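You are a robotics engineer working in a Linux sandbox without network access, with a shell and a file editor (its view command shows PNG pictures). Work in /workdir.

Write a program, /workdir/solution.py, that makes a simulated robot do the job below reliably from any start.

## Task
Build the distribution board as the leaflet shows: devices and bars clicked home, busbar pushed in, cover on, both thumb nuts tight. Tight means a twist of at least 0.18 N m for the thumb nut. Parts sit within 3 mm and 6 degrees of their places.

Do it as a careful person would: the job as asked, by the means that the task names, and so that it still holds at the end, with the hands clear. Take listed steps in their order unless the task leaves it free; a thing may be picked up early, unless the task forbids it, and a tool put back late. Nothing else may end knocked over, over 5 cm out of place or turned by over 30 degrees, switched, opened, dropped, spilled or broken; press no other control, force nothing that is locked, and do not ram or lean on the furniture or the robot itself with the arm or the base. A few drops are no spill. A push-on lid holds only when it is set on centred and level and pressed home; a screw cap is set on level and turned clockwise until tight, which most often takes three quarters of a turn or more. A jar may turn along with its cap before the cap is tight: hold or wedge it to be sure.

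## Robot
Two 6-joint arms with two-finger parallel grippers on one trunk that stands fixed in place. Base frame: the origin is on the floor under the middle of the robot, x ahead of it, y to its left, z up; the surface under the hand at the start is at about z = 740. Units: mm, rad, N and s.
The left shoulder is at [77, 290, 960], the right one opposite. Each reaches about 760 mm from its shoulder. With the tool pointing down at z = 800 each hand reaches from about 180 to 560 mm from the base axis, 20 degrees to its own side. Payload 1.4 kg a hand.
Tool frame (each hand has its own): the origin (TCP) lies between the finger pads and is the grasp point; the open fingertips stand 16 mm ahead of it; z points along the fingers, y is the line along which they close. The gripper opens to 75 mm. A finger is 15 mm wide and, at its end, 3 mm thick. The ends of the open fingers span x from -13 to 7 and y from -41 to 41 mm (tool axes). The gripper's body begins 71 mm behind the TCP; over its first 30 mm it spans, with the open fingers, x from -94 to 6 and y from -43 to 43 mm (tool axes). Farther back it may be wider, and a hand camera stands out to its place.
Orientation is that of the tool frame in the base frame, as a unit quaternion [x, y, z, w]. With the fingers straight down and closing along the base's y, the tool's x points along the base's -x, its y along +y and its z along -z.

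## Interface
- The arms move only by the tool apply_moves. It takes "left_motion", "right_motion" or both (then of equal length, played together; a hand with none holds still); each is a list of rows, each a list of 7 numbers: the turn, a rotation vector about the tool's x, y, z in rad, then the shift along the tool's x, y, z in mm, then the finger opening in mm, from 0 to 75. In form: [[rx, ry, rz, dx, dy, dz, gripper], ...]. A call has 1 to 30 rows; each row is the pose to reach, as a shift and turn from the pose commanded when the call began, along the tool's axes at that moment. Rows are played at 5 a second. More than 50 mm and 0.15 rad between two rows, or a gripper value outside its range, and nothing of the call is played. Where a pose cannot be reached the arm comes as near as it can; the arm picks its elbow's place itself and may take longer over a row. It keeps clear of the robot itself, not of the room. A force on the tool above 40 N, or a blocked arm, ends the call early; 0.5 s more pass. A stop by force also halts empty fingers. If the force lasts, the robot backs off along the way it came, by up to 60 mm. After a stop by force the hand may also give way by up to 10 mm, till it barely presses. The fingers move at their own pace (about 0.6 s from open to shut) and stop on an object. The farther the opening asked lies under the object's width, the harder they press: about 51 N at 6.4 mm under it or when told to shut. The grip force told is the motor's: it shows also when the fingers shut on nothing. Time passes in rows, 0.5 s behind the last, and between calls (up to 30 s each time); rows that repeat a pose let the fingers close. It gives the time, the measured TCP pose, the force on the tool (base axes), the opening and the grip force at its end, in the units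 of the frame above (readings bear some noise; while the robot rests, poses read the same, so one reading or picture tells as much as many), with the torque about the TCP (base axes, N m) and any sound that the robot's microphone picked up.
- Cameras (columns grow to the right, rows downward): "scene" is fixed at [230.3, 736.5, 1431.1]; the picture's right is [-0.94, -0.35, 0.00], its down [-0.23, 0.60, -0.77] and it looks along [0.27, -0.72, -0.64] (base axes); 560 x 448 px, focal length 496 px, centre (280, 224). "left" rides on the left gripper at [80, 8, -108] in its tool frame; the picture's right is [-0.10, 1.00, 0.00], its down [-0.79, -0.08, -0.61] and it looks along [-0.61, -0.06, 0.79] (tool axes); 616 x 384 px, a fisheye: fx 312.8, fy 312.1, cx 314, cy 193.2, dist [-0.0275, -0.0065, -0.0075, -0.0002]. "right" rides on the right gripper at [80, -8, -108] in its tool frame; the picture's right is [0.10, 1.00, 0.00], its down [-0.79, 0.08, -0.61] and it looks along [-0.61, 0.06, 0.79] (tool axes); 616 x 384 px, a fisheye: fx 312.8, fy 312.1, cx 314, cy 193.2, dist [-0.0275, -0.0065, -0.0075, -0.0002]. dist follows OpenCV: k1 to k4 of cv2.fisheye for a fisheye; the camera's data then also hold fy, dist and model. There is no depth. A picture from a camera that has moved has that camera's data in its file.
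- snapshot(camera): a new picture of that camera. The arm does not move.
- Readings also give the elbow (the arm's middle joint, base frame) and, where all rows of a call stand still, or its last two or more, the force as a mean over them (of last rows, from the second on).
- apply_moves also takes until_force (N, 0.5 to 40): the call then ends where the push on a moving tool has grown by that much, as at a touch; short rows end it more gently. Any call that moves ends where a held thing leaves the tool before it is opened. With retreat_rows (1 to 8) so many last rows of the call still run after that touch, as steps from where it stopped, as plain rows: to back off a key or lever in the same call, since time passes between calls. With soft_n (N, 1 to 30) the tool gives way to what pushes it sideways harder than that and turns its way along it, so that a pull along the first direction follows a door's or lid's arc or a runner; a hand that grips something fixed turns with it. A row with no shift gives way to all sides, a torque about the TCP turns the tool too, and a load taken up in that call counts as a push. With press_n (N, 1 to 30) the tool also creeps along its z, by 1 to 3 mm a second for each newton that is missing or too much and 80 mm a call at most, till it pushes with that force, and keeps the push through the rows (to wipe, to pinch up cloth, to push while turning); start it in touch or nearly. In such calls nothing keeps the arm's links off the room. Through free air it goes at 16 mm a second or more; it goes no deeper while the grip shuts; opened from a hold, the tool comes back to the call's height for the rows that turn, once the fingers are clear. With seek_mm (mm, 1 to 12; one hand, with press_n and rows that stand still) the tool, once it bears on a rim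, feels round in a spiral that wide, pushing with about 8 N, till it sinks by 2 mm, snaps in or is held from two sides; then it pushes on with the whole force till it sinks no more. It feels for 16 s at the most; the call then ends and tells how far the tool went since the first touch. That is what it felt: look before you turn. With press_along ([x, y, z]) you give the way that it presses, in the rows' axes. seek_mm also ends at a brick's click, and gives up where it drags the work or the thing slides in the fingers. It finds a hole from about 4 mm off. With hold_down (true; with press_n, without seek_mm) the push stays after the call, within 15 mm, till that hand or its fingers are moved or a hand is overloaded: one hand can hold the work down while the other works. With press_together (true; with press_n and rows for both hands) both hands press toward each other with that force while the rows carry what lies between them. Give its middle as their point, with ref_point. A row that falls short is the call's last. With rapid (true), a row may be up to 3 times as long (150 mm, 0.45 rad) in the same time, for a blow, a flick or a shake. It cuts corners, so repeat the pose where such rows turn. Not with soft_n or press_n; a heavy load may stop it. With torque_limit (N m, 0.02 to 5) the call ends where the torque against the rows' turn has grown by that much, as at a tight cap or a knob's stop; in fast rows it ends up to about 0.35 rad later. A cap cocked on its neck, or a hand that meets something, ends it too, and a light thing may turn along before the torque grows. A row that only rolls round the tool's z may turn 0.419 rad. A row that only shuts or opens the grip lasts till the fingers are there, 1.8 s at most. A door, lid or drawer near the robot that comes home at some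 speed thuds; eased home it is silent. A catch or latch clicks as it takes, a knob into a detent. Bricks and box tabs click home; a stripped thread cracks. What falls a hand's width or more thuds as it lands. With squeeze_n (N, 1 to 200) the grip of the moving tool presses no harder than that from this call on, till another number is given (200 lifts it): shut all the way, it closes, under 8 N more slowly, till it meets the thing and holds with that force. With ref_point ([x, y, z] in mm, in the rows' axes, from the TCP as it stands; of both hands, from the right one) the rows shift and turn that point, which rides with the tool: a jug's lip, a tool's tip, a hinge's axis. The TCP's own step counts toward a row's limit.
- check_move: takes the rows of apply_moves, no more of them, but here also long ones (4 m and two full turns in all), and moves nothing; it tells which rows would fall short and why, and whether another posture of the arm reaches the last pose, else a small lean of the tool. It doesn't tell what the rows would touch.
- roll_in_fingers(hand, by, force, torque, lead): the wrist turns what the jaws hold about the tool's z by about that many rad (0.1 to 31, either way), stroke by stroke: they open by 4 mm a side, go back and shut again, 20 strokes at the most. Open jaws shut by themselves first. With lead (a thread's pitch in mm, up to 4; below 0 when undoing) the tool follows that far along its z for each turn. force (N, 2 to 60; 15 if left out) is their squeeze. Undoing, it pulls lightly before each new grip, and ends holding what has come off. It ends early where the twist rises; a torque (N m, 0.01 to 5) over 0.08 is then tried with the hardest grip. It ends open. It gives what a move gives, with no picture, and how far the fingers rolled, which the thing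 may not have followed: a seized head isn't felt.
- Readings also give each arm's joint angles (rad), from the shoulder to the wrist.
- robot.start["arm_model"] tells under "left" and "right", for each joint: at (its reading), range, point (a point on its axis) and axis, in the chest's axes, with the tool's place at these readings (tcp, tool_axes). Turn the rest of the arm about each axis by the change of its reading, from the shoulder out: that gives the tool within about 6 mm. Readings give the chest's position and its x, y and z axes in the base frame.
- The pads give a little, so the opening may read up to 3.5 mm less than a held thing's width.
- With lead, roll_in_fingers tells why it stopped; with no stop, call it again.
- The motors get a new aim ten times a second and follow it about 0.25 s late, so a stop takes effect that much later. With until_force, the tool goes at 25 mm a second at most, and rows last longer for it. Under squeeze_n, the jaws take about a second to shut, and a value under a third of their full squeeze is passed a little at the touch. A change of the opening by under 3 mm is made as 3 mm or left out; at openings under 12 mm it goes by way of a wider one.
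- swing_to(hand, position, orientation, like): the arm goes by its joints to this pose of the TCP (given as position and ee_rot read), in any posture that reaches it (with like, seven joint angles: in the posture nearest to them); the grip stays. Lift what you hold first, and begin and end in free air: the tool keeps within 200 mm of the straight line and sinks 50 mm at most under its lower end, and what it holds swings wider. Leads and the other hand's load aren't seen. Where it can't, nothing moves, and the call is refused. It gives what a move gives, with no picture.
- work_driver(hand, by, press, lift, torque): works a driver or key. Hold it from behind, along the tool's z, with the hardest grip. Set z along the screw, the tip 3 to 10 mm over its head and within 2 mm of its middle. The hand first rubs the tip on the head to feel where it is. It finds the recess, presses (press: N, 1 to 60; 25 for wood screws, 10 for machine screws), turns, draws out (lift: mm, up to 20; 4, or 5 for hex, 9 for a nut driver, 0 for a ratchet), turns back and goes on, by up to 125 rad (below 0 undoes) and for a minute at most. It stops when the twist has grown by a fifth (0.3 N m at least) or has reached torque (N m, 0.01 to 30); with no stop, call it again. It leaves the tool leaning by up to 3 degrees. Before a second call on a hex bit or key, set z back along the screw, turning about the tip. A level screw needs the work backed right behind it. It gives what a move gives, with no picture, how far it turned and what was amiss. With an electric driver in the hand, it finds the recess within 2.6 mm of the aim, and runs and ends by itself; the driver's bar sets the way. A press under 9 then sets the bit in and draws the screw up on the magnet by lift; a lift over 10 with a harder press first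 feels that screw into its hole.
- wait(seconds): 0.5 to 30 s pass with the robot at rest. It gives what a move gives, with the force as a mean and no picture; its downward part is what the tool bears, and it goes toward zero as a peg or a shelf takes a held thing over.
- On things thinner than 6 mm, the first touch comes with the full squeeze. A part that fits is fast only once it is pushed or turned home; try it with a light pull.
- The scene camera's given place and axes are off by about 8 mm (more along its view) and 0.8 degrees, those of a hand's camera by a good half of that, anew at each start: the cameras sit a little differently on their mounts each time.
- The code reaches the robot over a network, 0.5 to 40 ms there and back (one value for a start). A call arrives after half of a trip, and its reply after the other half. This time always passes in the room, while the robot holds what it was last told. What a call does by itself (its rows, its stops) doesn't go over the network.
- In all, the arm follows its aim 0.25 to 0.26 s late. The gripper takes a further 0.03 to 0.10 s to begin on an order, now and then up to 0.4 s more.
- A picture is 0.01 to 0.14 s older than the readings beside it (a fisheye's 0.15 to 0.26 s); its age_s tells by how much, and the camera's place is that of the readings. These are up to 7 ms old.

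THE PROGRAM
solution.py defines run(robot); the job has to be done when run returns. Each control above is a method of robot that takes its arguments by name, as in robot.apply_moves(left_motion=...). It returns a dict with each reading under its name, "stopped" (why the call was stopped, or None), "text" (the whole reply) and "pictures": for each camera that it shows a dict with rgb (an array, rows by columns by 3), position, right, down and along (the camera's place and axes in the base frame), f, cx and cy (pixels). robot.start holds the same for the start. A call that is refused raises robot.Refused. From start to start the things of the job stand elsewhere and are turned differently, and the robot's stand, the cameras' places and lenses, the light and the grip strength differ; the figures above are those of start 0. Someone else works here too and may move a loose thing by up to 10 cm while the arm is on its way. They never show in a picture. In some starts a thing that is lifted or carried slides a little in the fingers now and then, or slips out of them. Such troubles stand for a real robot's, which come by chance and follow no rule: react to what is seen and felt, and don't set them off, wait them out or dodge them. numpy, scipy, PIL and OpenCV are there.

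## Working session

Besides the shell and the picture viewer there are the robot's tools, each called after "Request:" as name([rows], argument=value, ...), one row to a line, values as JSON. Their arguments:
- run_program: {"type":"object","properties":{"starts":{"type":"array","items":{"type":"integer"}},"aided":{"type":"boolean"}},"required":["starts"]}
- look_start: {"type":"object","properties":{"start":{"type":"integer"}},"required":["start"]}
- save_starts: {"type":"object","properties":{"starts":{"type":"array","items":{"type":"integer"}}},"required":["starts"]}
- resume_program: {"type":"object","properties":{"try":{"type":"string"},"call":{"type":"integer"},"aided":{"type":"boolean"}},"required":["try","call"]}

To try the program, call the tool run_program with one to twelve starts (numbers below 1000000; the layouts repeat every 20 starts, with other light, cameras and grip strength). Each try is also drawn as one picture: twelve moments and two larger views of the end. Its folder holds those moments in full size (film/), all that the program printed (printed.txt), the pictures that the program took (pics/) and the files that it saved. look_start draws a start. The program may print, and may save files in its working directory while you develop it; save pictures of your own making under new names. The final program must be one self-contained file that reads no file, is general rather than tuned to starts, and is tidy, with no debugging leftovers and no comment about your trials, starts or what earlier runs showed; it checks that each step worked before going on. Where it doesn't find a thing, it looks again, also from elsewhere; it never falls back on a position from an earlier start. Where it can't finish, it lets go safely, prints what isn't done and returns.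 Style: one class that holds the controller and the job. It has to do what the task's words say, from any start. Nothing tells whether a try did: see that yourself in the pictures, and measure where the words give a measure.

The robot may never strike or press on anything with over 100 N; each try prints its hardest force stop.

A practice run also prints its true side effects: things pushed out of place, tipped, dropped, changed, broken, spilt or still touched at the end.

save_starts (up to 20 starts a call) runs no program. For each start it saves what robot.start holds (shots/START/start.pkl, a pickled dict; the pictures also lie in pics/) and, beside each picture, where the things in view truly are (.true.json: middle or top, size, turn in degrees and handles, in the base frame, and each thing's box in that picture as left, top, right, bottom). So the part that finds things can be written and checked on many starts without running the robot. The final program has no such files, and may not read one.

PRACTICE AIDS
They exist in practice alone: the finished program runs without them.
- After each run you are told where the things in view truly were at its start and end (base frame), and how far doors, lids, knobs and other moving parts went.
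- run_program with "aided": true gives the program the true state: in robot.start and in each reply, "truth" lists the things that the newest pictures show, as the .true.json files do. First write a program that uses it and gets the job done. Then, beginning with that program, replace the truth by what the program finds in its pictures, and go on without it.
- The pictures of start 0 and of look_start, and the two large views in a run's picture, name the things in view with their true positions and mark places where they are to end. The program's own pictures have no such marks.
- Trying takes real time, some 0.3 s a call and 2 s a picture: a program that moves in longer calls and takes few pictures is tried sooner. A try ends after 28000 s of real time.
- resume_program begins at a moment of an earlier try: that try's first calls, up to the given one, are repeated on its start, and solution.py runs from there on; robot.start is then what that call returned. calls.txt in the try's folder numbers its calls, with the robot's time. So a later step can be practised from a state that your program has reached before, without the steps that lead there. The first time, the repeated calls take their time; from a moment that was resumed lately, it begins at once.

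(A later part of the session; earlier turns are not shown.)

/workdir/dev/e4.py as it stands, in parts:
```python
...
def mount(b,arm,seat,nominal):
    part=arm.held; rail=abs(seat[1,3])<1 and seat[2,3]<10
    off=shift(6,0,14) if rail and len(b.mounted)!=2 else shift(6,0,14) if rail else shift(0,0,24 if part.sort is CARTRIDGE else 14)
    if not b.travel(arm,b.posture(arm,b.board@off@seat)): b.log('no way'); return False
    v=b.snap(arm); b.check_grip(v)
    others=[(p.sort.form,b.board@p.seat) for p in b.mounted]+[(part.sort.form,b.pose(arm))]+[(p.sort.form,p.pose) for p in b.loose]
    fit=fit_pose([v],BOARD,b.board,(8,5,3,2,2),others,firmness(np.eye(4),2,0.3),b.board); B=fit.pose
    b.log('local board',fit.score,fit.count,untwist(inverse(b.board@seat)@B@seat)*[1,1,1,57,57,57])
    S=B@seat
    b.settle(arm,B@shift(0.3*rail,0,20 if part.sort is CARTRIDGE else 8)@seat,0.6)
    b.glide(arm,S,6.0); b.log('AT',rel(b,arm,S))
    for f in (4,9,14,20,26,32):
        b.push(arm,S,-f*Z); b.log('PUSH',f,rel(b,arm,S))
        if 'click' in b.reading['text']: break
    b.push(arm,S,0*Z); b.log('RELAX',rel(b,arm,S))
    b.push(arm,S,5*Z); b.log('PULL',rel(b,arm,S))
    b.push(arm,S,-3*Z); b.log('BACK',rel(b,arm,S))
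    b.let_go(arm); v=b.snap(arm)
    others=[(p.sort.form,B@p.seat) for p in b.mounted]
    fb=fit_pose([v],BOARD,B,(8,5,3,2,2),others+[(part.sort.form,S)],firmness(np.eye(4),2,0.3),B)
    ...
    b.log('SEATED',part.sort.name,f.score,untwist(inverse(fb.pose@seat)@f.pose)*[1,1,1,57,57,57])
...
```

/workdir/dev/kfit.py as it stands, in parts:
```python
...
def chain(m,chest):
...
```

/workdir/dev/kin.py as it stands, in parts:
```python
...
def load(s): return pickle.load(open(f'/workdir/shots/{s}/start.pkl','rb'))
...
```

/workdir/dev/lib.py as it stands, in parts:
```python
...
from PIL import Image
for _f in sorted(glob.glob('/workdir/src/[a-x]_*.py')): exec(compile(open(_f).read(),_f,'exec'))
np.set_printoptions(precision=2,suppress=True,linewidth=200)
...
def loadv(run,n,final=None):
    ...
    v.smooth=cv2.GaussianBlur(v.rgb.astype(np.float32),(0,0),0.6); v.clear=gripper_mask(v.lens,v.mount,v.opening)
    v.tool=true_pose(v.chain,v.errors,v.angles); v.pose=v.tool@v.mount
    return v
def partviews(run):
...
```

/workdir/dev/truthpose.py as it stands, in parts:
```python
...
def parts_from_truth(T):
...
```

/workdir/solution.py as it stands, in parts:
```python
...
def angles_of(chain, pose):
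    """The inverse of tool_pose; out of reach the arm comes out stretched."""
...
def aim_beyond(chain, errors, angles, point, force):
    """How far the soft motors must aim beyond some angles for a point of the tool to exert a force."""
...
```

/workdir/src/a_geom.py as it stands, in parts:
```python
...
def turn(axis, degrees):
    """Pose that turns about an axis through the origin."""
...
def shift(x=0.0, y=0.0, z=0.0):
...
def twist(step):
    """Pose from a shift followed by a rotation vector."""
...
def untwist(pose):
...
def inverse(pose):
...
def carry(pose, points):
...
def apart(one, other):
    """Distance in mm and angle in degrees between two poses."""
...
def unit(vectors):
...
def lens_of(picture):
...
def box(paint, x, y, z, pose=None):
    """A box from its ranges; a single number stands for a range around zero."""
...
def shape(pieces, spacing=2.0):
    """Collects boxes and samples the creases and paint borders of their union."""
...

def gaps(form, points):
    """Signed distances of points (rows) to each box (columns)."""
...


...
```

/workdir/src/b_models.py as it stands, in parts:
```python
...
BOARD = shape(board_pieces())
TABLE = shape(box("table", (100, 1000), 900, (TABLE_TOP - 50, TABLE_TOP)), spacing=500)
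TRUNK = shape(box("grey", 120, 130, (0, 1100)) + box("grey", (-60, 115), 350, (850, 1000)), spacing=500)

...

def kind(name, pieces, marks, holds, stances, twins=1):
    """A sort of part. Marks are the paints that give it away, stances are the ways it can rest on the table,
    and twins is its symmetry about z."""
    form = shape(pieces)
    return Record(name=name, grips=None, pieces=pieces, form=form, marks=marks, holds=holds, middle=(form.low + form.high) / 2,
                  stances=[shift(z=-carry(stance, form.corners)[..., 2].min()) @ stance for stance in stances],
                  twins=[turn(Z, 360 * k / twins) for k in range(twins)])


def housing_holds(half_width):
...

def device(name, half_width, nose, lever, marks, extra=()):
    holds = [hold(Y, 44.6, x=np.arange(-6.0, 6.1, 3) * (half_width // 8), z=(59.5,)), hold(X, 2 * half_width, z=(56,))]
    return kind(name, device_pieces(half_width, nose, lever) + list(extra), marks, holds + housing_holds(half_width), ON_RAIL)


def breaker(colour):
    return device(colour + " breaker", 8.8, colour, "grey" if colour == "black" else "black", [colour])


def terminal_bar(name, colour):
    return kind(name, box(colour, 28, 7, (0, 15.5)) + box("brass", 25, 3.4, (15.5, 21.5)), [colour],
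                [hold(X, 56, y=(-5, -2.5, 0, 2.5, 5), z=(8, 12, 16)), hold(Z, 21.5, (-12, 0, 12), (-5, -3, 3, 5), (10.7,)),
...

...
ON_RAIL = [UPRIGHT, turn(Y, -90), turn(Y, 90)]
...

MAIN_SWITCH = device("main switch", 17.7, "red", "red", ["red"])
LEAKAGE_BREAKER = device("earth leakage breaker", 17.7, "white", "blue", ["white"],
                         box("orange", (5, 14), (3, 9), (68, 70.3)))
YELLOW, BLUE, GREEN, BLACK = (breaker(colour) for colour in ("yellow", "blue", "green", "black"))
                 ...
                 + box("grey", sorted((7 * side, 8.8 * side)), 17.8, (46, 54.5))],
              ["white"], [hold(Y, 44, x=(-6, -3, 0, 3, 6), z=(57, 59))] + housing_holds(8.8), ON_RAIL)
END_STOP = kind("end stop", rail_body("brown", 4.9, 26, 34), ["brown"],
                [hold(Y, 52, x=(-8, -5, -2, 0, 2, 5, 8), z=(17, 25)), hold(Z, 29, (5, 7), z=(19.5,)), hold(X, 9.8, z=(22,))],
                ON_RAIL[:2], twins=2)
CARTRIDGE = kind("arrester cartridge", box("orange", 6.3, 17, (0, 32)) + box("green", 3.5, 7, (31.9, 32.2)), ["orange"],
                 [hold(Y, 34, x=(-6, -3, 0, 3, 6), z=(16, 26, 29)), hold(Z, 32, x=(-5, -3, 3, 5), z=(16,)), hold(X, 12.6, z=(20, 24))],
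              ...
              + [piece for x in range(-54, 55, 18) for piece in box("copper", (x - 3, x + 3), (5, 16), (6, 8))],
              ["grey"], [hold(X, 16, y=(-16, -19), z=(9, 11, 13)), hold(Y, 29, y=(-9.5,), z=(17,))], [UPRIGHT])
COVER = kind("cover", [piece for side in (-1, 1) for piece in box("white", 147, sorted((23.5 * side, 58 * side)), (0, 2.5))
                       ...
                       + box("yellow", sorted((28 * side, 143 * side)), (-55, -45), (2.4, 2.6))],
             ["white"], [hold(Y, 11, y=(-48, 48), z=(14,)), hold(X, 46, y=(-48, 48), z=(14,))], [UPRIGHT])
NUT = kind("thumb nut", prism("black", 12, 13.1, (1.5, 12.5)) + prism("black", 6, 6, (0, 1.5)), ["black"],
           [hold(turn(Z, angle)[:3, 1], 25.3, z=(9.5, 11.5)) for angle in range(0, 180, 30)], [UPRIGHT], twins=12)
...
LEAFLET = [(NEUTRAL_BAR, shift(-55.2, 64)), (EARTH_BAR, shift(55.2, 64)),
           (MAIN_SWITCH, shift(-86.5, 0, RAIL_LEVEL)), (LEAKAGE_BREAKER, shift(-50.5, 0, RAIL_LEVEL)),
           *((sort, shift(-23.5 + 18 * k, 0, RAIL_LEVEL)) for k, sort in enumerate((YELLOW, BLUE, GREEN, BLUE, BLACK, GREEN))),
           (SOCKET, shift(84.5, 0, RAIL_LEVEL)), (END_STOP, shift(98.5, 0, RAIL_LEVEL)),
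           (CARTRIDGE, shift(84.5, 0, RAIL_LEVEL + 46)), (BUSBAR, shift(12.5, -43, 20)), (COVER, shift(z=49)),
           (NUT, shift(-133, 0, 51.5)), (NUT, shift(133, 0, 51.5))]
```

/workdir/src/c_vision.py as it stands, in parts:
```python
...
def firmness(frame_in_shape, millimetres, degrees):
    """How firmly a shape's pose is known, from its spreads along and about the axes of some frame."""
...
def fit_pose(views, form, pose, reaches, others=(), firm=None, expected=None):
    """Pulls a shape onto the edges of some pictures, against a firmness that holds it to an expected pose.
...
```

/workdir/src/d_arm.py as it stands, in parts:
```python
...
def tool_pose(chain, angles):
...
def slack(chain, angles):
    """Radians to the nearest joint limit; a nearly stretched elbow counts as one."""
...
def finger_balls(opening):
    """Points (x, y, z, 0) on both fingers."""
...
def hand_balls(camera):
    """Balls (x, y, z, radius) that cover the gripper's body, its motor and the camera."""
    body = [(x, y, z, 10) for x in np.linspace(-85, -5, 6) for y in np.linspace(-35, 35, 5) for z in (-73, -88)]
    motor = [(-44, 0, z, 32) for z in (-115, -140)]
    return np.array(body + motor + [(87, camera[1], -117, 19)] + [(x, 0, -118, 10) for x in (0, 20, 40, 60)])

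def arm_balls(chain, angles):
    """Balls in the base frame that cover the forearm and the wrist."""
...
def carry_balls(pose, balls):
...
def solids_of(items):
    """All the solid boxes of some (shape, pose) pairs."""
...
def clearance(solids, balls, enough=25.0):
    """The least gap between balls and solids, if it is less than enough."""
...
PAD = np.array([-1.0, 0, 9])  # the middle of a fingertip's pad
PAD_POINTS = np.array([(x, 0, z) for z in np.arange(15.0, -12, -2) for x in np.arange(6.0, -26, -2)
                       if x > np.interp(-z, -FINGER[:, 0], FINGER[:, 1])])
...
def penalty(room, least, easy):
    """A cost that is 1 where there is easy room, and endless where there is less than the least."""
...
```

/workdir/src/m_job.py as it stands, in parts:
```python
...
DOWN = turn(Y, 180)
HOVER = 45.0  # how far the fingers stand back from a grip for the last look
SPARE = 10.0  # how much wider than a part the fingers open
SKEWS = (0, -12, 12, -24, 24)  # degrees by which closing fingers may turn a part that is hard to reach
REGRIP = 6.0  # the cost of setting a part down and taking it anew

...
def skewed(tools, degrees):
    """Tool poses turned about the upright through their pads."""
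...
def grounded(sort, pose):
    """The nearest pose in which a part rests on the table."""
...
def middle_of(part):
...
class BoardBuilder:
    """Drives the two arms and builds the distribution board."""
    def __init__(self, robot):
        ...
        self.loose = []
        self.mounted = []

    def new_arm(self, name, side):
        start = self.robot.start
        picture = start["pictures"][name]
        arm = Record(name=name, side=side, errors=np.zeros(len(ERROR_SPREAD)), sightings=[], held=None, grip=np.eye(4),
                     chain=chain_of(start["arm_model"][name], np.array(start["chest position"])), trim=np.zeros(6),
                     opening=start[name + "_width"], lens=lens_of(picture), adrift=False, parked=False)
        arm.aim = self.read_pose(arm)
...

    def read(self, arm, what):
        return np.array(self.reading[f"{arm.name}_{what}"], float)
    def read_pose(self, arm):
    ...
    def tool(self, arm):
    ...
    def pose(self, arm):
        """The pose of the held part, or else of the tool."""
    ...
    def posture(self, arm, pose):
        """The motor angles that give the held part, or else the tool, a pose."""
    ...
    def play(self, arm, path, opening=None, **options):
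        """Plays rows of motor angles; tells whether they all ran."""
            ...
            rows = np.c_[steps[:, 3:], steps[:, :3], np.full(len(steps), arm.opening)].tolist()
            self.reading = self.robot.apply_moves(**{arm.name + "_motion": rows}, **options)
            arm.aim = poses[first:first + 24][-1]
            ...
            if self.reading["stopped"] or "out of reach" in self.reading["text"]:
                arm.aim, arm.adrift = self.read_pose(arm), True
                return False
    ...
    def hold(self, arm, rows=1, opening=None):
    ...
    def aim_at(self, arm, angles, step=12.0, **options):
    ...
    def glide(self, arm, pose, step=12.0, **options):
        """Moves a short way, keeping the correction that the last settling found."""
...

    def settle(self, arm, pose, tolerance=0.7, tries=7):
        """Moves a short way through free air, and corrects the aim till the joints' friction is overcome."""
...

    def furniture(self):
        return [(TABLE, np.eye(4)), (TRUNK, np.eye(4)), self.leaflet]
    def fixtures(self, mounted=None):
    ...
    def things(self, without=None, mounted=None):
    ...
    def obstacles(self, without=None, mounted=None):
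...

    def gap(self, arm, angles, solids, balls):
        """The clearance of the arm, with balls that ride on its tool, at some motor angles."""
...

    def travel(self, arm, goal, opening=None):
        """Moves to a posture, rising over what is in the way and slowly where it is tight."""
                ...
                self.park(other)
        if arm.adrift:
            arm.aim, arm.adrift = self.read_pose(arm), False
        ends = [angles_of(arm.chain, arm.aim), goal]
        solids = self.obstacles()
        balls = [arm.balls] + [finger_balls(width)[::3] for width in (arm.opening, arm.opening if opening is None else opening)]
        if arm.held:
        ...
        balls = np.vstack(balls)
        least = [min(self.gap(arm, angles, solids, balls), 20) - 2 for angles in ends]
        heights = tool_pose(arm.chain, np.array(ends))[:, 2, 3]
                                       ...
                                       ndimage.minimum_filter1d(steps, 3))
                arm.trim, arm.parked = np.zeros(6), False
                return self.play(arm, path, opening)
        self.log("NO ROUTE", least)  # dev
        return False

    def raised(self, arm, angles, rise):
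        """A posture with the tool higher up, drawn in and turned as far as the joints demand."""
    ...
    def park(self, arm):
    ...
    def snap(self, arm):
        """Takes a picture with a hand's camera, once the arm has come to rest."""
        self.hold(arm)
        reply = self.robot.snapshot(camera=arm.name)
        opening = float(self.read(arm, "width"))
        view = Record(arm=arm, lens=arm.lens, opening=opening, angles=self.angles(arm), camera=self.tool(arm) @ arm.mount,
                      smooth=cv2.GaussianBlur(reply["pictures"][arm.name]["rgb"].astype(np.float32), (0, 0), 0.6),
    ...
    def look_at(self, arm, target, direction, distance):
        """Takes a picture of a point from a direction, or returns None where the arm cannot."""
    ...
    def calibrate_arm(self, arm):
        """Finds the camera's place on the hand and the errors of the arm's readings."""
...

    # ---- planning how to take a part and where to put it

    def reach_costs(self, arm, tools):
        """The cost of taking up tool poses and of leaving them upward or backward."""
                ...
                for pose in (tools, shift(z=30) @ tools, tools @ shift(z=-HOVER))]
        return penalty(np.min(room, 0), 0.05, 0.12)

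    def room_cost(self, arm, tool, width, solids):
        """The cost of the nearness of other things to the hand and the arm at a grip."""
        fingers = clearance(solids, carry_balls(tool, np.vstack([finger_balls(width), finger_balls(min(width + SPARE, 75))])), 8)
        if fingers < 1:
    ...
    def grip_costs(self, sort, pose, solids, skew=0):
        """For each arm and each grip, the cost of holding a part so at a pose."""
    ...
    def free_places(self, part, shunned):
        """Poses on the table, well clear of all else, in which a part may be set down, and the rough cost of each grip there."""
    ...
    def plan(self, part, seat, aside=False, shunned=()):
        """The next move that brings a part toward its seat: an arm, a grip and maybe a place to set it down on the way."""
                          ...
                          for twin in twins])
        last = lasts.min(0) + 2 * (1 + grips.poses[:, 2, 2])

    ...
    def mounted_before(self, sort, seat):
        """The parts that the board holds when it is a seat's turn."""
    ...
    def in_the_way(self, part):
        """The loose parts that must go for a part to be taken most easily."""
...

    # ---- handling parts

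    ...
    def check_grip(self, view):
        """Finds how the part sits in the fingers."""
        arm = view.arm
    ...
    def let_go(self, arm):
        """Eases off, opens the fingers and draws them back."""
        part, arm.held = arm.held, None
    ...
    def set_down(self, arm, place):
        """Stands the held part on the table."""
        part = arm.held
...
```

```bash
cd /workdir && python - <<'E'
import re
s=open('src/d_arm.py').read()
s=s.replace('''    motor = [(-44, 0, z, 32) for z in (-115, -140)]
    return np.array(body + motor +''','''    body += [(x, y, -54, 2) for x in (-91, -74) for y in np.linspace(-48, 48, 9)]
    motor = [(-44, 0, z, 32) for z in (-115, -140)]
    return np.array(body + motor +''')
open('src/d_arm.py','w').write(s)
E
cat > tmp/s8.py <<'E'
exec(open('/workdir/dev/lib.py').read())
import re
c,m,out=pickle.load(open('runs/015_start13/x.pkl','rb'))
ok=[];bad=[]
for p,t in out:
    g=re.search(r'fall short: row (\d+)',t)
    if g and 'body' in t:
        k=int(g.group(1))-1; bad.append(p[k]); ok+=list(p[max(k-2,0):k])
    elif 'every row' in t: ok+=list(p[-2:])
H=np.vstack([hand_balls(m[:3,3]),finger_balls(40)[::3]])
def balls(a): return np.vstack([carry_balls(tool_pose(c,a),H),arm_balls(c,a)])
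B=[balls(a) for a in bad]; O=[balls(a) for a in ok]
for x0,z0,r,z1 in [(165,860,60,1030),(175,860,65,1030),(175,875,65,1030),(185,860,70,1030),(185,875,70,1030),(190,850,70,1030),(180,870,80,1030),(180,885,75,1040)]:
    S=solids_of([(shape(box('grey',(-200,x0),440,(0,z0))+sum((box('grey',(60-r,60+r),(s*300-r,s*300+r),(0,z1)) for s in (-1,1)),[]),500),np.eye(4))])
    b=np.array([clearance(S,x) for x in B]); o=np.array([clearance(S,x) for x in O])
    print(x0,z0,r,z1,'bad missed',np.sort(b)[-6:].round(),'ok refused',(o<4).mean().round(2))
E
python tmp/s8.py
```

```text
165 860 60 1030 bad missed [-2. -1.  0.  1.  2.  5.] ok refused 0.23
175 860 65 1030 bad missed [-7. -7. -6. -5. -0.  0.] ok refused 0.35
175 875 65 1030 bad missed [-11. -10. -10. -10. -10.  -0.] ok refused 0.44
185 860 70 1030 bad missed [-9. -8. -7. -5. -5.  0.] ok refused 0.43
185 875 70 1030 bad missed [-17. -16. -15. -10. -10.  -5.] ok refused 0.52
190 850 70 1030 bad missed [-2.  1.  2.  2.  3.  3.] ok refused 0.41
180 870 80 1030 bad missed [-14. -14. -14. -12. -10. -10.] ok refused 0.47
180 885 75 1040 bad missed [-19. -19. -16. -15. -10. -10.] ok refused 0.54
```

```bash
cd /workdir
head -3 runs/012_start13/calls.txt; tail -2 runs/012_start13/calls.txt
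python - <<'E'
s=open('/workdir/src/m_job.py').read()
i=s.index("    # ---- planning how to take"); j=s.index("    # ---- handling parts")
open('/workdir/src/m_job.py','w').write(s[:i]); open('/workdir/src/o_plan.py','w').write(s[i:j]); open('/workdir/src/p_handle.py','w').write(s[j:])

s=open('/workdir/src/a_geom.py').read()
s=s.replace('''def gaps(form, points):''','''def joined(items):
    """One shape from several (shape, pose) pairs."""
    firsts = np.cumsum([0] + [len(form.half) for form, _ in items])
    parts = [dict(paint=form.paint, half=form.half, solid=form.solid, centre=carry(pose, form.centre),
                  axes=pose[:3, :3] @ form.axes, points=carry(pose, form.points), tangents=form.tangents @ pose[:3, :3].T,
                  source=form.source + (first, 0, 0)) for (form, pose), first in zip(items, firsts)]
    whole = Record(**{key: np.concatenate([part[key] for part in parts]) for key in parts[0]})
    whole.low, whole.high = whole.points.min(0), whole.points.max(0)
    return whole


def gaps(form, points):''')
open('/workdir/src/a_geom.py','w').write(s)

s=open('/workdir/src/b_models.py').read()
s=s.replace('''TRUNK = shape(box("grey", 120, 130, (0, 1100)) + box("grey", (-60, 115), 350, (850, 1000)), spacing=500)''',
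'''TRUNK = shape(box("grey", (-200, 172), 440, (0, 862)) + box("grey", (-4, 124), (236, 364), (0, 1030))
              + box("grey", (-4, 124), (-364, -236), (0, 1030)), spacing=500)''')
s=s.replace('''def kind(name, pieces, marks, holds, stances, twins=1):
    """A sort of part. Marks are the paints that give it away, stances are the ways it can rest on the table,
    and twins is its symmetry about z."""
    form = shape(pieces)
    return Record(name=name, grips=None, pieces=pieces, form=form, marks=marks, holds=holds, middle=(form.low + form.high) / 2,
''','''def entry(depth, button=None, way=-Z, aside=(0, 0, 0)):
    """How a part goes into its seat: the way, how far before the seat it engages, and the side that is free.
    A part that has to click has a spot that a fingertip may press."""
    return Record(depth=depth, button=button, way=way, aside=np.array(aside, float))


def kind(name, pieces, fitting, holds, stances, twins=1):
    """A sort of part. Stances are the ways it can rest on the table, and twins is its symmetry about z."""
    form = shape(pieces)
    return Record(name=name, grips=None, pieces=pieces, form=form, entry=fitting, holds=holds, middle=(form.low + form.high) / 2,
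''')
s=s.replace("def device(name, half_width, nose, lever, marks, extra=()):","def device(name, half_width, nose, lever, extra=()):")
s=s.replace("+ list(extra), marks, holds + housing_holds(half_width), ON_RAIL)","+ list(extra), entry(5, (-3 * (half_width > 9), 10, 68), aside=X),\n                holds + housing_holds(half_width), ON_RAIL)")
s=s.replace('''else "black", [colour])''','''else "black")''')
s=s.replace('''(15.5, 21.5)), [colour],''','''(15.5, 21.5)), entry(3.5, (0, 0, 22.5)),''')
s=s.replace('''"red", "red", ["red"])''','''"red", "red")''').replace('''"blue", ["white"],
                         box''','''"blue", box''')
s=s.replace('''              ["white"], [hold(Y, 44,''','''              entry(5, (0, 0, 46), aside=X), [hold(Y, 44,''')
s=s.replace('''26, 34), ["brown"],''','''26, 34), entry(5, (0.5, 0, 34), aside=X),''')
s=s.replace('''(31.9, 32.2)), ["orange"],''','''(31.9, 32.2)), entry(16, (0, 0, 32)),''')
s=s.replace('''              ["grey"], [hold(X, 16''','''              entry(11, (0, -24, 8), way=Y, aside=Z), [hold(X, 16''')
s=s.replace('''             ["white"], [hold(Y, 11''','''             entry(31), [hold(Y, 11''')
s=s.replace('''(0, 1.5)), ["black"],''','''(0, 1.5)), entry(11.5),''')
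open('/workdir/src/b_models.py','w').write(s)

s=open('/workdir/src/m_job.py').read()
s=s.replace('''        self.mounted = []

''','''        self.mounted = []
        self.mishaps = []
        self.clicks = 0

''')
s=s.replace("lens=lens_of(picture), adrift=False, parked=False)","lens=lens_of(picture), doubt=1.0, parked=False)")
s=s.replace('''    def read(self, arm, what):''','''    def note(self, reply):
        self.reading = {**self.reading, **reply}
        self.clicks += any(line.startswith("heard") and ("snap" in line or "click" in line) for line in reply["text"].splitlines())

    def read(self, arm, what):''')
s=s.replace('''            self.reading = self.robot.apply_moves(**{arm.name + "_motion": rows}, **options)''','''            self.note(self.robot.apply_moves(**{arm.name + "_motion": rows}, **options))''')
s=s.replace("arm.aim, arm.adrift = self.read_pose(arm), True","arm.aim, arm.doubt = self.read_pose(arm), 1.0")
s=s.replace('''        if arm.adrift:
            arm.aim, arm.adrift = self.read_pose(arm), False
''','')
s=s.replace('''                arm.trim, arm.parked = np.zeros(6), False
                return self.play(arm, path, opening)
''','''                arm.trim, arm.parked = np.zeros(6), False
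                if not self.play(arm, path, opening):
                    return False
                self.trust_reading(arm)
                return True
''')
s=s.replace('''    def raised(self, arm, angles, rise):''','''    def trust_reading(self, arm):
        """A stop leaves the commanded pose unknown; it is learnt again from the mean of readings in free air."""
        change = arm.aim @ twist(arm.doubt * untwist(inverse(arm.aim) @ self.read_pose(arm)))
        arm.trim += angles_of(arm.chain, change) - angles_of(arm.chain, arm.aim)
        arm.aim, arm.doubt = change, arm.doubt / (1 + arm.doubt)

    def raised(self, arm, angles, rise):''')
s=s.replace('''        reply = self.robot.snapshot(camera=arm.name)
''','''        reply = self.robot.snapshot(camera=arm.name)
        self.note(reply)
''')
old=s[s.index("    def settle("):s.index("    def furniture(")]
new='''    def servo(self, arm, pose):
        """Glides to a pose, corrects the aim for the joints' friction, and returns how far off the pose was."""
        if not self.glide(arm, pose):
            return np.full(3, 99.0)
        arm.trim = np.clip(arm.trim + 0.7 * (self.posture(arm, pose) - self.angles(arm)), -0.04, 0.04)
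        self.log("servo", self.pose(arm)[:3, 3] - pose[:3, 3], untwist(inverse(pose) @ self.pose(arm))[3:] * 57.3)  # dev
        return self.pose(arm)[:3, 3] - pose[:3, 3]

    def settle(self, arm, pose, tolerance, tries=6):
        """Moves a short way through free air, as closely as asked."""
        for _ in range(tries):
            miss = np.linalg.norm(self.servo(arm, pose) * (1, 1, 0.6))
            if not tolerance < miss < 50:
                break
        return miss < tolerance + 3

    def push(self, arm, pose, force, point=(0, 0, 0)):
        """Aims for a pose, and so far beyond it that a point of what is carried exerts a force there.
        Tells whether the whole force could be had."""
        angles = self.posture(arm, pose) + arm.trim
        beyond = aim_beyond(arm.chain, arm.errors, angles, carry(inverse(arm.grip), point), np.asarray(force, float))
        stretch = apart(*tool_pose(arm.chain, np.array([angles, angles + beyond])))[0]
        beyond *= STRETCH / max(stretch, STRETCH)
        return self.aim_at(arm, np.clip(angles + beyond, *arm.chain.limits + [[0.02], [-0.02]]), 24.0) and stretch < STRETCH

'''
s=s.replace(old,new)
s=s.replace('''REGRIP = 6.0''','''STRETCH = 138.0  # how far the aim may lie from the tool before the arm counts as blocked
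REGRIP = 6.0''')
open('/workdir/src/m_job.py','w').write(s)
E
cat > dev/build.py <<'E'
import sys,glob,re
def source():
    src=''
    for f in sorted(glob.glob('/workdir/src/[a-z]_*.py')):
        t=open(f).read().strip('\n')
        src+=('' if not src else '\n\n' if t.startswith('    ') else '\n\n\n')+t
    return src+'\n'
if __name__=='__main__':
    # build.py final | build.py dev [experiment.py ...] [NAME=value ...]
    src=source()
    if sys.argv[1]=='final':
        src=''.join(l for l in src.splitlines(True) if not l.rstrip().endswith('# dev'))
    else:
        src+='\n\n'+open('/workdir/dev/hooks.py').read()+''.join('\n'+(f+'\n' if '=' in f else open('/workdir/dev/'+f).read()) for f in sys.argv[2:])
    compile(src,'solution.py','exec'); open('/workdir/solution.py','w').write(src); print(len(src.splitlines()),'lines')
E
python - <<'E'
s=open('/workdir/dev/lib.py').read()
s=s.replace("for _f in sorted(glob.glob('/workdir/src/[a-x]_*.py')): exec(compile(open(_f).read(),_f,'exec'))","sys.path.insert(0,'/workdir/dev'); import build as _b\nopen('/workdir/tmp/src.py','w').write(_b.source()); exec(compile(_b.source(),'/workdir/tmp/src.py','exec'))")
s=s.replace("v.pose=v.tool@v.mount\n","v.camera=v.pose=v.tool@v.mount\n")
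open('/workdir/dev/lib.py','w').write(s)
E
```

```text
1 3.0 s apply_moves
2 4.9 s apply_moves
3 6.1 s apply_moves
122 142.6 s apply_moves
123 142.7 s snapshot
```

```bash
cd /workdir && python - <<'E'
s=open('/workdir/src/m_job.py').read()
s=s.replace('''        change = arm.aim @ twist(arm.doubt * untwist(inverse(arm.aim) @ self.read_pose(arm)))
        arm.trim += angles_of(arm.chain, change) - angles_of(arm.chain, arm.aim)
        arm.aim, arm.doubt = change, arm.doubt / (1 + arm.doubt)
''','''        arm.aim = arm.aim @ twist(arm.doubt * untwist(inverse(arm.aim) @ self.read_pose(arm)))
        arm.doubt /= 1 + arm.doubt
''')
old=s[s.index("    def gap(self"):s.index("    def travel(")]
s=s.replace(old,old+'''    def riding_balls(self, arm, opening=None):
        """Balls on the hand and on what it holds."""
        balls = [arm.balls] + [finger_balls(width)[::3] for width in {arm.width if arm.held else arm.opening, opening} - {None}]
        if arm.held:
            points = carry(inverse(arm.grip), arm.held.sort.form.points[::4])
            balls.append(np.c_[points, 0 * points[:, 0]])
        return np.vstack(balls)

''')
old=s[s.index("        solids = self.obstacles()\n        balls = [arm.balls]"):s.index("        least = [min(")]
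s=s.replace(old,"        solids, balls = self.obstacles(), self.riding_balls(arm, opening)\n")
open('/workdir/src/m_job.py','w').write(s)

s=open('/workdir/src/o_plan.py').read()
s=s.replace('''        return penalty(np.min(room, 0), 0.05, 0.12)
''','''        costs = penalty(np.min(room, 0), 0.05, 0.12)
        for other, tool in self.mishaps:
            if other is arm:
                alike = (tools[..., :3, :3] * tool[:3, :3]).sum((-1, -2)) > 2.8
                costs = costs + 5 * alike * (np.linalg.norm(tools[..., :3, 3] - tool[:3, 3], axis=-1) < 25)
        return costs
''')
s=s.replace("last = lasts.min(0) + 2 * (1 + grips.poses[:, 2, 2])","last = lasts.min(0) + (40 if sort is NUT else 4) * (1 - grips.poses[:, :3, 2] @ sort.entry.way)")
open('/workdir/src/o_plan.py','w').write(s)
E
cat > src/p_handle.py <<'E'
    # ---- handling parts

    def best_fit(self, views, form, expected, starts, others, firm, enough):
        """Fits a shape from one start after another, till one of them shows enough of its edges."""
        best = Record(score=-1)
        for start in starts:
            best = max(best, fit_pose(views, form, start, (14, 10, 7, 5, 3, 2), others, firm, expected), key=lambda fit: fit.score)
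            if best.score > enough:
                break
        return best

    def refit(self, part, views):
        """Fits a loose part to some views; one that rests on the table is kept level with it."""
        pose = grounded(part.sort, part.pose)
        resting = np.less(apart(pose, part.pose), (5, 8)).all()
        pose = pose if resting else part.pose
        spreads = ((15, 15, 1.5), (0.3, 0.3, 10)) if resting else (6, 5)
        firm = firmness(inverse(pose) @ shift(*carry(pose, part.sort.middle)), *spreads)
        starts = [shift(x, y) @ pose for x, y in itertools.product((0, -8, 8), repeat=2)]
        return self.best_fit(views, part.sort.form, pose, starts, self.things(without=part), firm, 0.55)

    def check_grip(self, view):
        """Finds how the part sits in the fingers."""
        arm = view.arm
        slides = [np.eye(4), shift(z=6), shift(x=6), shift(x=-6)] + [turn(Y, degrees) for degrees in (-10, 10, -22, 22)]
        starts = [self.tool(arm) @ shift(*PAD) @ slide @ shift(*-PAD) @ inverse(arm.grip) for slide in slides]
        firm = firmness(arm.grip @ shift(*PAD), (4, 0.4, 4), (1, 6, 1))
        fit = self.best_fit([view], arm.held.sort.form, starts[0], starts, self.things(), firm, 0.5)
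        self.log("grip", fit.score, fit.count, untwist(inverse(arm.grip) @ inverse(fit.pose) @ self.tool(arm)) * [1, 1, 1, 57, 57, 57])  # dev
        arm.grip = inverse(fit.pose) @ self.tool(arm)

    def holding(self, arm):
        """Tells whether a hand still holds its part; if not, that part counts as lost."""
        if arm.held and not -5 < self.read(arm, "width") - arm.width < 2.5:
            self.log("LOST", arm.held.sort.name, self.read(arm, "width"), arm.width)  # dev
            part, tool = arm.held, self.tool(arm)
            self.let_go(arm)
            self.lose(part)
            self.mishaps.append((arm, tool))
        return arm.held is not None

    def lose(self, part):
        self.loose = [other for other in self.loose if other is not part]
        self.missing.append(part)

    def pick(self, part, move):
        """Takes a loose part; tells whether it is held."""
        arm = move.arm
        tool = skewed(part.pose @ move.grip, move.skew)
        if not self.travel(arm, self.posture(arm, tool @ shift(z=-HOVER)), min(move.width + SPARE, 75)):
            self.mishaps.append((arm, tool))
            return False
        fit = self.refit(part, [self.snap(arm)])
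        self.log("refit", part.sort.name, fit.score, fit.count, fit.pose[:3, 3] - part.pose[:3, 3], apart(fit.pose, part.pose)[1])  # dev
        if fit.score < 0.3:
            self.mishaps.append((arm, tool))
            self.lose(part)
            return False
        part.pose = fit.pose
        tool = skewed(part.pose @ move.grip, move.skew)
        self.settle(arm, tool @ shift(z=-22), 2.0)
        self.servo(arm, tool @ shift(z=-8))
        self.settle(arm, tool, 1.2, tries=3)
        off = untwist(inverse(tool) @ self.tool(arm))
        self.hold(arm, 2, 0)
        self.hold(arm, 2)
        arm.held, arm.grip, arm.width = part, move.grip @ twist(off * (1, 0, 1, 0, 1, 0)), move.width
        self.loose = [other for other in self.loose if other is not part]
        if self.holding(arm):
            self.glide(arm, shift(z=18) @ self.pose(arm))
        return self.holding(arm)

    def let_go(self, arm):
        """Eases off, opens the fingers and draws them back."""
        part, arm.held = arm.held, None
        part.pose, arm.grip = self.pose(arm), np.eye(4)
        self.aim_at(arm, self.angles(arm) + 0.5 * arm.trim, 25.0)
        tool = self.tool(arm)
        self.hold(arm, 2, min(max(arm.width, self.read(arm, "width")) + SPARE, 75))
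        self.glide(arm, tool @ shift(z=-HOVER), 14.0)

    def set_down(self, arm, place):
        """Stands the held part on the table."""
        part = arm.held
        arrived = self.travel(arm, self.posture(arm, shift(z=20) @ place))
        if not self.holding(arm) or not arrived:
            self.mishaps.append((arm, place @ arm.grip))
            return False
        self.check_grip(self.snap(arm))
        self.settle(arm, shift(z=7) @ place, 2.0)
        self.push(arm, shift(z=-2) @ place, -3 * Z)
        self.log("down", untwist(inverse(place) @ self.pose(arm)) * [1, 1, 1, 57, 57, 57])  # dev
        if self.holding(arm):
            self.let_go(arm)
            part.pose = grounded(part.sort, part.pose)
            self.loose.append(part)
        return True

    def put_back(self, arm):
        """Sets the held part down wherever that is easiest."""
        part = arm.held
        places, solids = self.free_places(part, ())[0], self.obstacles()
        tools = places @ arm.grip
        costs = self.reach_costs(arm, tools) + 4 * (1 + tools[:, 2, 2]) + np.linalg.norm(tools[:, :3, 3] - self.tool(arm)[:3, 3], axis=1) / 200
        for _, place in sorted(((costs[k] + min(self.room_cost(arm, tools[k], arm.width, solids), 30), places[k])
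                                for k in costs.argsort()[:60]), key=lambda entry: entry[0])[:4]:
            if not arm.held or self.set_down(arm, place):
                break
        return arm.held is None

    # ---- fitting parts

    def sight_assembly(self, view, others):
        """The pose of the board as one view finds it, which is the most exact for that hand near that place."""
        form = joined([(BOARD, np.eye(4))] + [(part.sort.form, part.seat) for part in self.mounted])
        others = others + [(part.sort.form, part.pose) for part in self.loose]
        fit = fit_pose([view], form, self.board, (10, 7, 5, 3, 2, 2), others, firmness(np.eye(4), 2.5, 0.3), self.board)
        self.log("local board", fit.score, fit.count, untwist(inverse(self.board) @ fit.pose) * [1, 1, 1, 57, 57, 57])  # dev
        return fit.pose

    def before(self, sort, seat, distance, aside=0.0):
        """The pose on the board of a part that is on its way into a seat."""
        return shift(*aside * sort.entry.aside - distance * sort.entry.way) @ seat

    def stand_by(self, arm, seat):
        """The posture in which a held part waits near its seat for the last look."""
        sort, solids, balls = arm.held.sort, self.obstacles(), self.riding_balls(arm)
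        postures = [self.posture(arm, self.board @ self.before(sort, seat, sort.entry.depth + extra, aside))
                    for extra, aside in ((12, 14), (12, 9), (25, 14), (25, 9), (40, 9))]
        return max(postures, key=lambda angles: min(self.gap(arm, angles, solids, balls), 9, 200 * slack(arm.chain, angles)))

    def ease_in(self, arm, board, seat):
        """Creeps up to a seat, and enters it only once the part is in line."""
        sort = arm.held.sort
        way, depth = board[:3, :3] @ sort.entry.way, sort.entry.depth
        self.settle(arm, board @ self.before(sort, seat, depth + 8, 5), 2.5, tries=3)
        distance = depth + 6.0
        while distance > depth - 4:
            miss = self.servo(arm, board @ self.before(sort, seat, distance, 0.3))
            distance -= 2.2 if np.linalg.norm(np.cross(miss, way)) < 0.9 or distance < depth + 1 else 0.6
        for distance in np.arange(distance - 2, 0, -5):
            self.servo(arm, board @ self.before(sort, seat, distance))

    def drive(self, arm, pose, way, forces, point=(0, 0, 0)):
        """Pushes harder and harder till something clicks, then eases off; tells whether it did."""
        clicks = self.clicks
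        for force in forces:
            whole = self.push(arm, pose, force * way, point)
            self.log("PUSH", force, untwist(inverse(pose) @ self.pose(arm)) * [1, 1, 1, 57, 57, 57])  # dev
            if self.clicks > clicks or not whole:
                break
        self.push(arm, pose, 2 * way, point)
        return self.clicks > clicks

    def inspect(self, arm, part, seat):
        """Looks at a part that should be in its seat; tells whether it is, and the board's pose."""
        view = self.snap(arm)
        board = self.sight_assembly(view, [(part.sort.form, self.board @ seat)])
        others = [(form, board @ inverse(self.board) @ pose) for form, pose in self.fixtures()]
        starts = [board @ self.before(part.sort, seat, distance) for distance in (0, 5, part.sort.entry.depth)]
        fit = self.best_fit([view], part.sort.form, starts[0], starts, others, firmness(np.eye(4), 4, 3), 0.5)
        self.log("INSPECT", part.sort.name, fit.score, fit.count, untwist(inverse(board @ seat) @ fit.pose) * [1, 1, 1, 57, 57, 57])  # dev
        part.pose = self.board @ inverse(board) @ fit.pose
        return fit.score > 0.25 and np.less(apart(fit.pose, board @ seat), (3.2, 5)).all(), board

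    def press_home(self, part, seat, board):
        """Presses a part that lies in its seat with shut fingers; tells whether it clicked."""
        way, spot = board[:3, :3] @ part.sort.entry.way, carry(board @ seat, part.sort.entry.button)
        tools = np.array([shift(*spot) @ turn(Z, heading) @ turn(Y, lean) @ turn(Z, roll - heading) @ DOWN @ shift(*-TIP)
                          for lean in range(0, 60, 5) for heading in range(0, 360, 15) for roll in range(0, 360, 15)])
        slant = tools[:, :3, 2] @ way
        costs = np.array([self.reach_costs(arm, tools) + np.where(slant > 0.6, 25 * (1 - slant), np.inf) for arm in self.arms])
        solids = solids_of(self.furniture() + self.things() + [(part.sort.form, self.board @ seat)])
        back, best = shift(*-5 * way), Record(cost=np.inf)
        for side, number in np.transpose(np.unravel_index(costs.argsort(None)[:1500], costs.shape)):
            if costs[side, number] >= best.cost - 0.5:
                break
            arm, tool = self.arms[side], self.board @ inverse(board) @ back @ tools[number]
            cost = costs[side, number] + self.room_cost(arm, tool, 0, solids, spare=0)
            best = min(best, Record(cost=cost, arm=arm, tool=tools[number]), key=lambda option: option.cost)
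        self.log("PRESS", best.cost, best.cost < 99 and (best.arm.name, best.tool[:3, 2]))  # dev
        if not np.isfinite(best.cost):
            return False
        arm, tool = best.arm, best.tool
        self.loose.append(part)
        away = shift(*-14 * way) @ tool @ shift(z=-10)
        arrived = self.travel(arm, self.posture(arm, away), 0)
        self.loose.pop()
        if not arrived:
            self.mishaps.append((arm, tool))
            return False
        tool = self.sight_assembly(self.snap(arm), [(part.sort.form, part.pose)]) @ inverse(board) @ tool
        self.settle(arm, back @ tool, 1.0)
        self.servo(arm, tool)
        clicked = self.drive(arm, tool, unit(2 * way + tool[:3, 2]), (6, 14, 20, 24, 28, 32), TIP)
        self.glide(arm, away)
        return clicked

    def install(self, arm, seat):
        """Brings the held part into a seat; tells whether it is home."""
        part, sort = arm.held, arm.held.sort
        for _ in range(3):
            arrived = self.travel(arm, self.stand_by(arm, seat))
            if not self.holding(arm) or not arrived:
                break
            view = self.snap(arm)
            self.check_grip(view)
            board = self.sight_assembly(view, [(sort.form, self.pose(arm))])
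            if clearance(self.obstacles(), carry_balls(self.board @ seat @ arm.grip, np.vstack([arm.balls, finger_balls(arm.width)]))) < -1.5:
                self.log("GRIP WONT DO")  # dev
                break
            self.ease_in(arm, board, seat)
            way = board[:3, :3] @ sort.entry.way
            self.push(arm, board @ seat, 5 * way)
            short = (board @ seat - self.pose(arm))[:3, 3] @ way
            self.log("SHORT", short)  # dev
            self.checkpoint("in", arm=arm, seat=seat, board=board)  # dev
            if sort is NUT:
                return False
            clicked = sort.entry.button is not None and short < 7 and self.drive(arm, board @ seat, way, (10, 15, 19, 23, 27))
            short = (board @ seat - self.pose(arm))[:3, 3] @ way
            self.log("SHORT", short, clicked)  # dev
            if not self.holding(arm):
                break
            if clicked or short < 3.5:
                self.let_go(arm)
                placed, board = self.inspect(arm, part, seat)
                if clicked or placed and (sort.entry.button is None or any(self.press_home(part, seat, board) for _ in range(2))):
                    part.seat = seat
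                    self.mounted.append(part)
                    return True
                self.loose.append(part)
                break
            self.glide(arm, board @ self.before(sort, seat, sort.entry.depth + 12))
        self.mishaps.append((arm, self.board @ seat @ arm.grip))
        return False
E
cat > src/r_job.py <<'E'
    # ---- the job

    def seat_of(self, part):
        return next(seat for sort, seat in LEAFLET[len(self.mounted):] if sort is part.sort)

    def advance(self, part, aside=False, shunned=()):
        """Makes one move that brings a part nearer to its seat; tells whether there was any to make."""
        move = self.plan(part, self.seat_of(part), aside, shunned)
        if not move.taking < 8 and len(shunned) < 2:
            for other in self.in_the_way(part):
                if not any(other is spared for spared in shunned) and self.advance(other, True, (*shunned, part)):
                    return True
        if not np.isfinite(move.cost):
            self.log("NONE", part.sort.name)  # dev
            return False
        self.log_plan(part, move)  # dev
        if self.pick(part, move):
            if move.place is None:
                self.install(move.arm, move.seat)
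            else:
                self.set_down(move.arm, move.place)
        return True

    def next_part(self):
        """The part to deal with now: one that the growing assembly would hide, or else the leaflet's next."""
        for part in self.loose:
            if not part.cleared:
                later = self.fixtures(self.mounted_before(part.sort, self.seat_of(part)))
                if self.grip_costs(part.sort, part.pose, solids_of(self.furniture() + later)).min() > 4:
                    return part, True
                part.cleared = True
        wanted = [part for part in self.loose if part.sort is LEAFLET[len(self.mounted)][0]]
        solids = self.obstacles
        return min(wanted, key=lambda part: self.grip_costs(part.sort, part.pose, solids(part)).min(), default=None), False

    def build(self):
        tries = 0
        while len(self.mounted) < len(LEAFLET) and tries < 16:
            count = len(self.mounted)
            self.checkpoint("step")  # dev
            if not all(self.put_back(arm) for arm in self.arms if arm.held):
                break
            self.find_missing()
            part, early = self.next_part()
            if part is None:
                break
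            if early:
                self.log("EARLY", part.sort.name)  # dev
                pose = part.pose
                part.cleared = not self.advance(part, True) or apart(pose, part.pose)[0] > 50
            elif not self.advance(part):
                break
            tries = tries + 1 if len(self.mounted) == count else 0
E
python - <<'E'
s=open('/workdir/src/o_plan.py').read()
s=s.replace("def room_cost(self, arm, tool, width, solids):","def room_cost(self, arm, tool, width, solids, spare=SPARE):").replace("finger_balls(min(width + SPARE, 75))])), 8)","finger_balls(min(width + spare, 75))])), 8)")
open('/workdir/src/o_plan.py','w').write(s)
s=open('/workdir/src/d_arm.py').read()
s=s.replace("PAD_POINTS = ","TIP = np.array([1.0, 0, 16])\nPAD_POINTS = ",1)
open('/workdir/src/d_arm.py','w').write(s)
s=open('/workdir/src/m_job.py').read()
s=s.replace("        self.mishaps = []\n","        self.missing = []\n        self.mishaps = []\n")
open('/workdir/src/m_job.py','w').write(s)
E
cat > dev/hooks.py <<'E'
import pickle, time, os, json
np.set_printoptions(precision=2,suppress=True,linewidth=220)
_LOG=open('log.txt','w',buffering=1); _N=[0]; _T0=time.time()
class Counting:
    def __init__(self,r): self.r=r; self.start=r.start; self.Refused=r.Refused
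    def __getattr__(self,k):
        f=getattr(self.r,k)
        def g(**kw): _N[0]+=1; return f(**kw)
        return g
def _log(self,*a): print('%.1f'%self.reading['clock'],*[('%.2f'%x if isinstance(x,float) else x) for x in a],file=_LOG)
def _extra(r): return ' | '.join(l[:300] for l in r['text'].split('\n') if not l.startswith(('left_','right_','chest','clock','stops so','right joints','left joints')))
def _log_move(self,arm,rows,options):
    r=self.reading; m=self.read_pose(arm)
    _log(self,'  #%d'%_N[0],arm.name[0],len(rows),'rows',m[:3,3].round(1),'err',(m[:3,3]-arm.aim[:3,3]).round(1),'F',self.read(arm,'ft_force'),'w',r[arm.name+'_width'],'g',r[arm.name+'_grasp_force'],options or '',_extra(r))
_V=[0]
def _log_view(self,view,reply):
    view.n=_V[0]; _V[0]+=1; a=view.arm
    self.truth=reply.get('truth')
    pickle.dump(dict(hand=a.name,rgb=reply['pictures'][a.name]['rgb'],lens=a.lens,opening=view.opening,angles=view.angles,chain=a.chain,errors=a.errors,mount=a.mount,board=self.board,truth=reply.get('truth'),clock=self.reading['clock'],grip=a.grip,held=a.held and a.held.sort.name,loose=[(p.sort.name,p.pose) for p in self.loose],mounted=[(p.sort.name,p.seat) for p in self.mounted],other=[(o.chain,o.errors,self.angles(o)) for o in self.arms if o is not a][0]),open('v%03d.pkl'%view.n,'wb'))
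    _log(self,'  #%d'%_N[0],'view',view.n,a.name)
def _log_plan(self,p,m):
    lean=lambda P:np.degrees(np.arccos(-(P@m.grip)[2,2]))
    self.log('PLAN',p.sort.name,m.arm.name,m.cost,'w',m.width,'lean',lean(p.pose),lean(self.board@m.seat if m.place is None else m.place),'skew',m.skew,'at',middle_of(p).round(),'seat' if m.place is None else m.place[:3,3],'real %.0f cpu %.0f'%(time.time()-_T0,time.process_time()))
_SHARED={**{s.name:s for s,_ in LEAFLET},**{'seat%d'%k:s for k,(_,s) in enumerate(LEAFLET)}}
def _checkpoint(self,tag,**extra):
    class P(pickle.Pickler):
        def persistent_id(s,o):
            for k,v in _SHARED.items():
                if v is o: return k
    with open('cp%04d.pkl'%_N[0],'wb') as f: P(f).dump(({k:v for k,v in self.__dict__.items() if k not in('robot','reading','views')},extra))
    self.log('CHECKPOINT',tag,_N[0])
def restore(robot,run,call):
    class U(pickle.Unpickler):
        def persistent_load(s,k): return _SHARED[k]
    d,extra=U(open('/workdir/runs/%s/cp%04d.pkl'%(run,call),'rb')).load()
    b=BoardBuilder.__new__(BoardBuilder); b.__dict__.update(d); b.robot=Counting(robot); b.reading=robot.start; _N[0]=call
    return b,Record(**extra)
BoardBuilder.log=_log; BoardBuilder.log_move=_log_move; BoardBuilder.log_view=_log_view; BoardBuilder.log_plan=_log_plan; BoardBuilder.checkpoint=_checkpoint
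E
cat > dev/e6.py <<'E'
def from_truth(b,T):
    parts=parts_from_truth(T)
    for p in parts: p.pose=b.gauge@p.pose; p.cleared=False
    return parts
def _find_missing(b):
    for p in b.missing:
        P=middle_of(p); arm=b.arms[int(P[1]>0)]
        for d in ((0.2,0,-1),(0.6,0,-1),(0,0.5,-1)):
            if b.look_at(arm,(P[0],P[1],740),d,280): pass
        T=[t for t in b.robot.start['truth']] if False else b.truth
        new=[q for q in from_truth(b,T) if q.sort is p.sort or ('breaker' in q.sort.name and 'breaker' in p.sort.name and not 'leak' in q.sort.name+p.sort.name)]
        new=[q for q in new if all(np.linalg.norm(middle_of(q)-middle_of(o))>15 for o in b.loose) and all(np.linalg.norm(middle_of(q)-carry(b.board@o.seat,o.sort.middle))>8 for o in b.mounted)]
        b.log('REFIND',p.sort.name,len(new))
        if new: p.pose=min(new,key=lambda q:apart(q.pose,p.pose)[0]).pose; b.loose.append(p)
    b.missing=[]
BoardBuilder.find_missing=_find_missing
def survey(b,arm):
    for x,y,d in ((600,40,(0.45,-0.3,-1)),(600,230,(0.45,0,-1)),(600,420,(0.45,0.2,-1)),(300,440,(-0.1,0.2,-1)),(300,250,(-0.2,0,-1)),(300,60,(-0.1,-0.3,-1))):
        v=b.look_at(arm,(x,y*arm.side,740),np.multiply(d,(1,arm.side,1)),300); b.log('survey',x,y,v is not None)
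def run(robot):
    b=BoardBuilder(Counting(robot)); T=robot.start['truth']; b.gauge=np.eye(4); b.loose=from_truth(b,T)
    key=[k for k in range(20) if json.load(open(f'/workdir/shots/{k}/pics/000_scene.true.json'))['things'][0]['centre']==T[0]['centre']][0]
    B=json.load(open('/workdir/tmp/boards.json'))[str(key)]; TB=shift(B[0],B[1],748)@turn(Z,B[2]); b.board=TB
    for arm in b.arms: b.park(arm)
    for arm in b.arms: b.calibrate_arm(arm); survey(b,arm)
    b.gauge=b.board@inverse(TB); b.loose=from_truth(b,T); b.log('gauge',b.board[:3,3]-TB[:3,3],apart(b.board,TB))
    b.leaflet=(shape(box("white",(0,150),190,(0,330)),500),shift(b.board[0,3]+200,b.board[1,3],740)@turn(Y,25))
    if not SURVEY_ONLY: b.build()
    for arm in b.arms: b.park(arm)
E
grep -n "seat" src/o_plan.py | head -20
```

```text
67:    def plan(self, part, seat, aside=False, shunned=()):
68:        """The next move that brings a part toward its seat: an arm, a grip and maybe a place to set it down on the way."""
75:        grips, twins = sort.grips, [seat @ twin for twin in sort.twins]
76:        lasts = np.array([self.grip_costs(sort, self.board @ twin, self.obstacles(part, self.mounted_before(sort, seat)))
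83:                          seat=twins[lasts[:, side, number].argmin()], cost=costs.min(), taking=first[side, number],
112:    def mounted_before(self, sort, seat):
113:        """The parts that the board holds when it is a seat's turn."""
114:        count = [step[1] is seat for step in LEAFLET].index(True)
115:        return self.mounted + [Record(sort=sort, seat=seat) for sort, seat in LEAFLET[len(self.mounted):count]]
```

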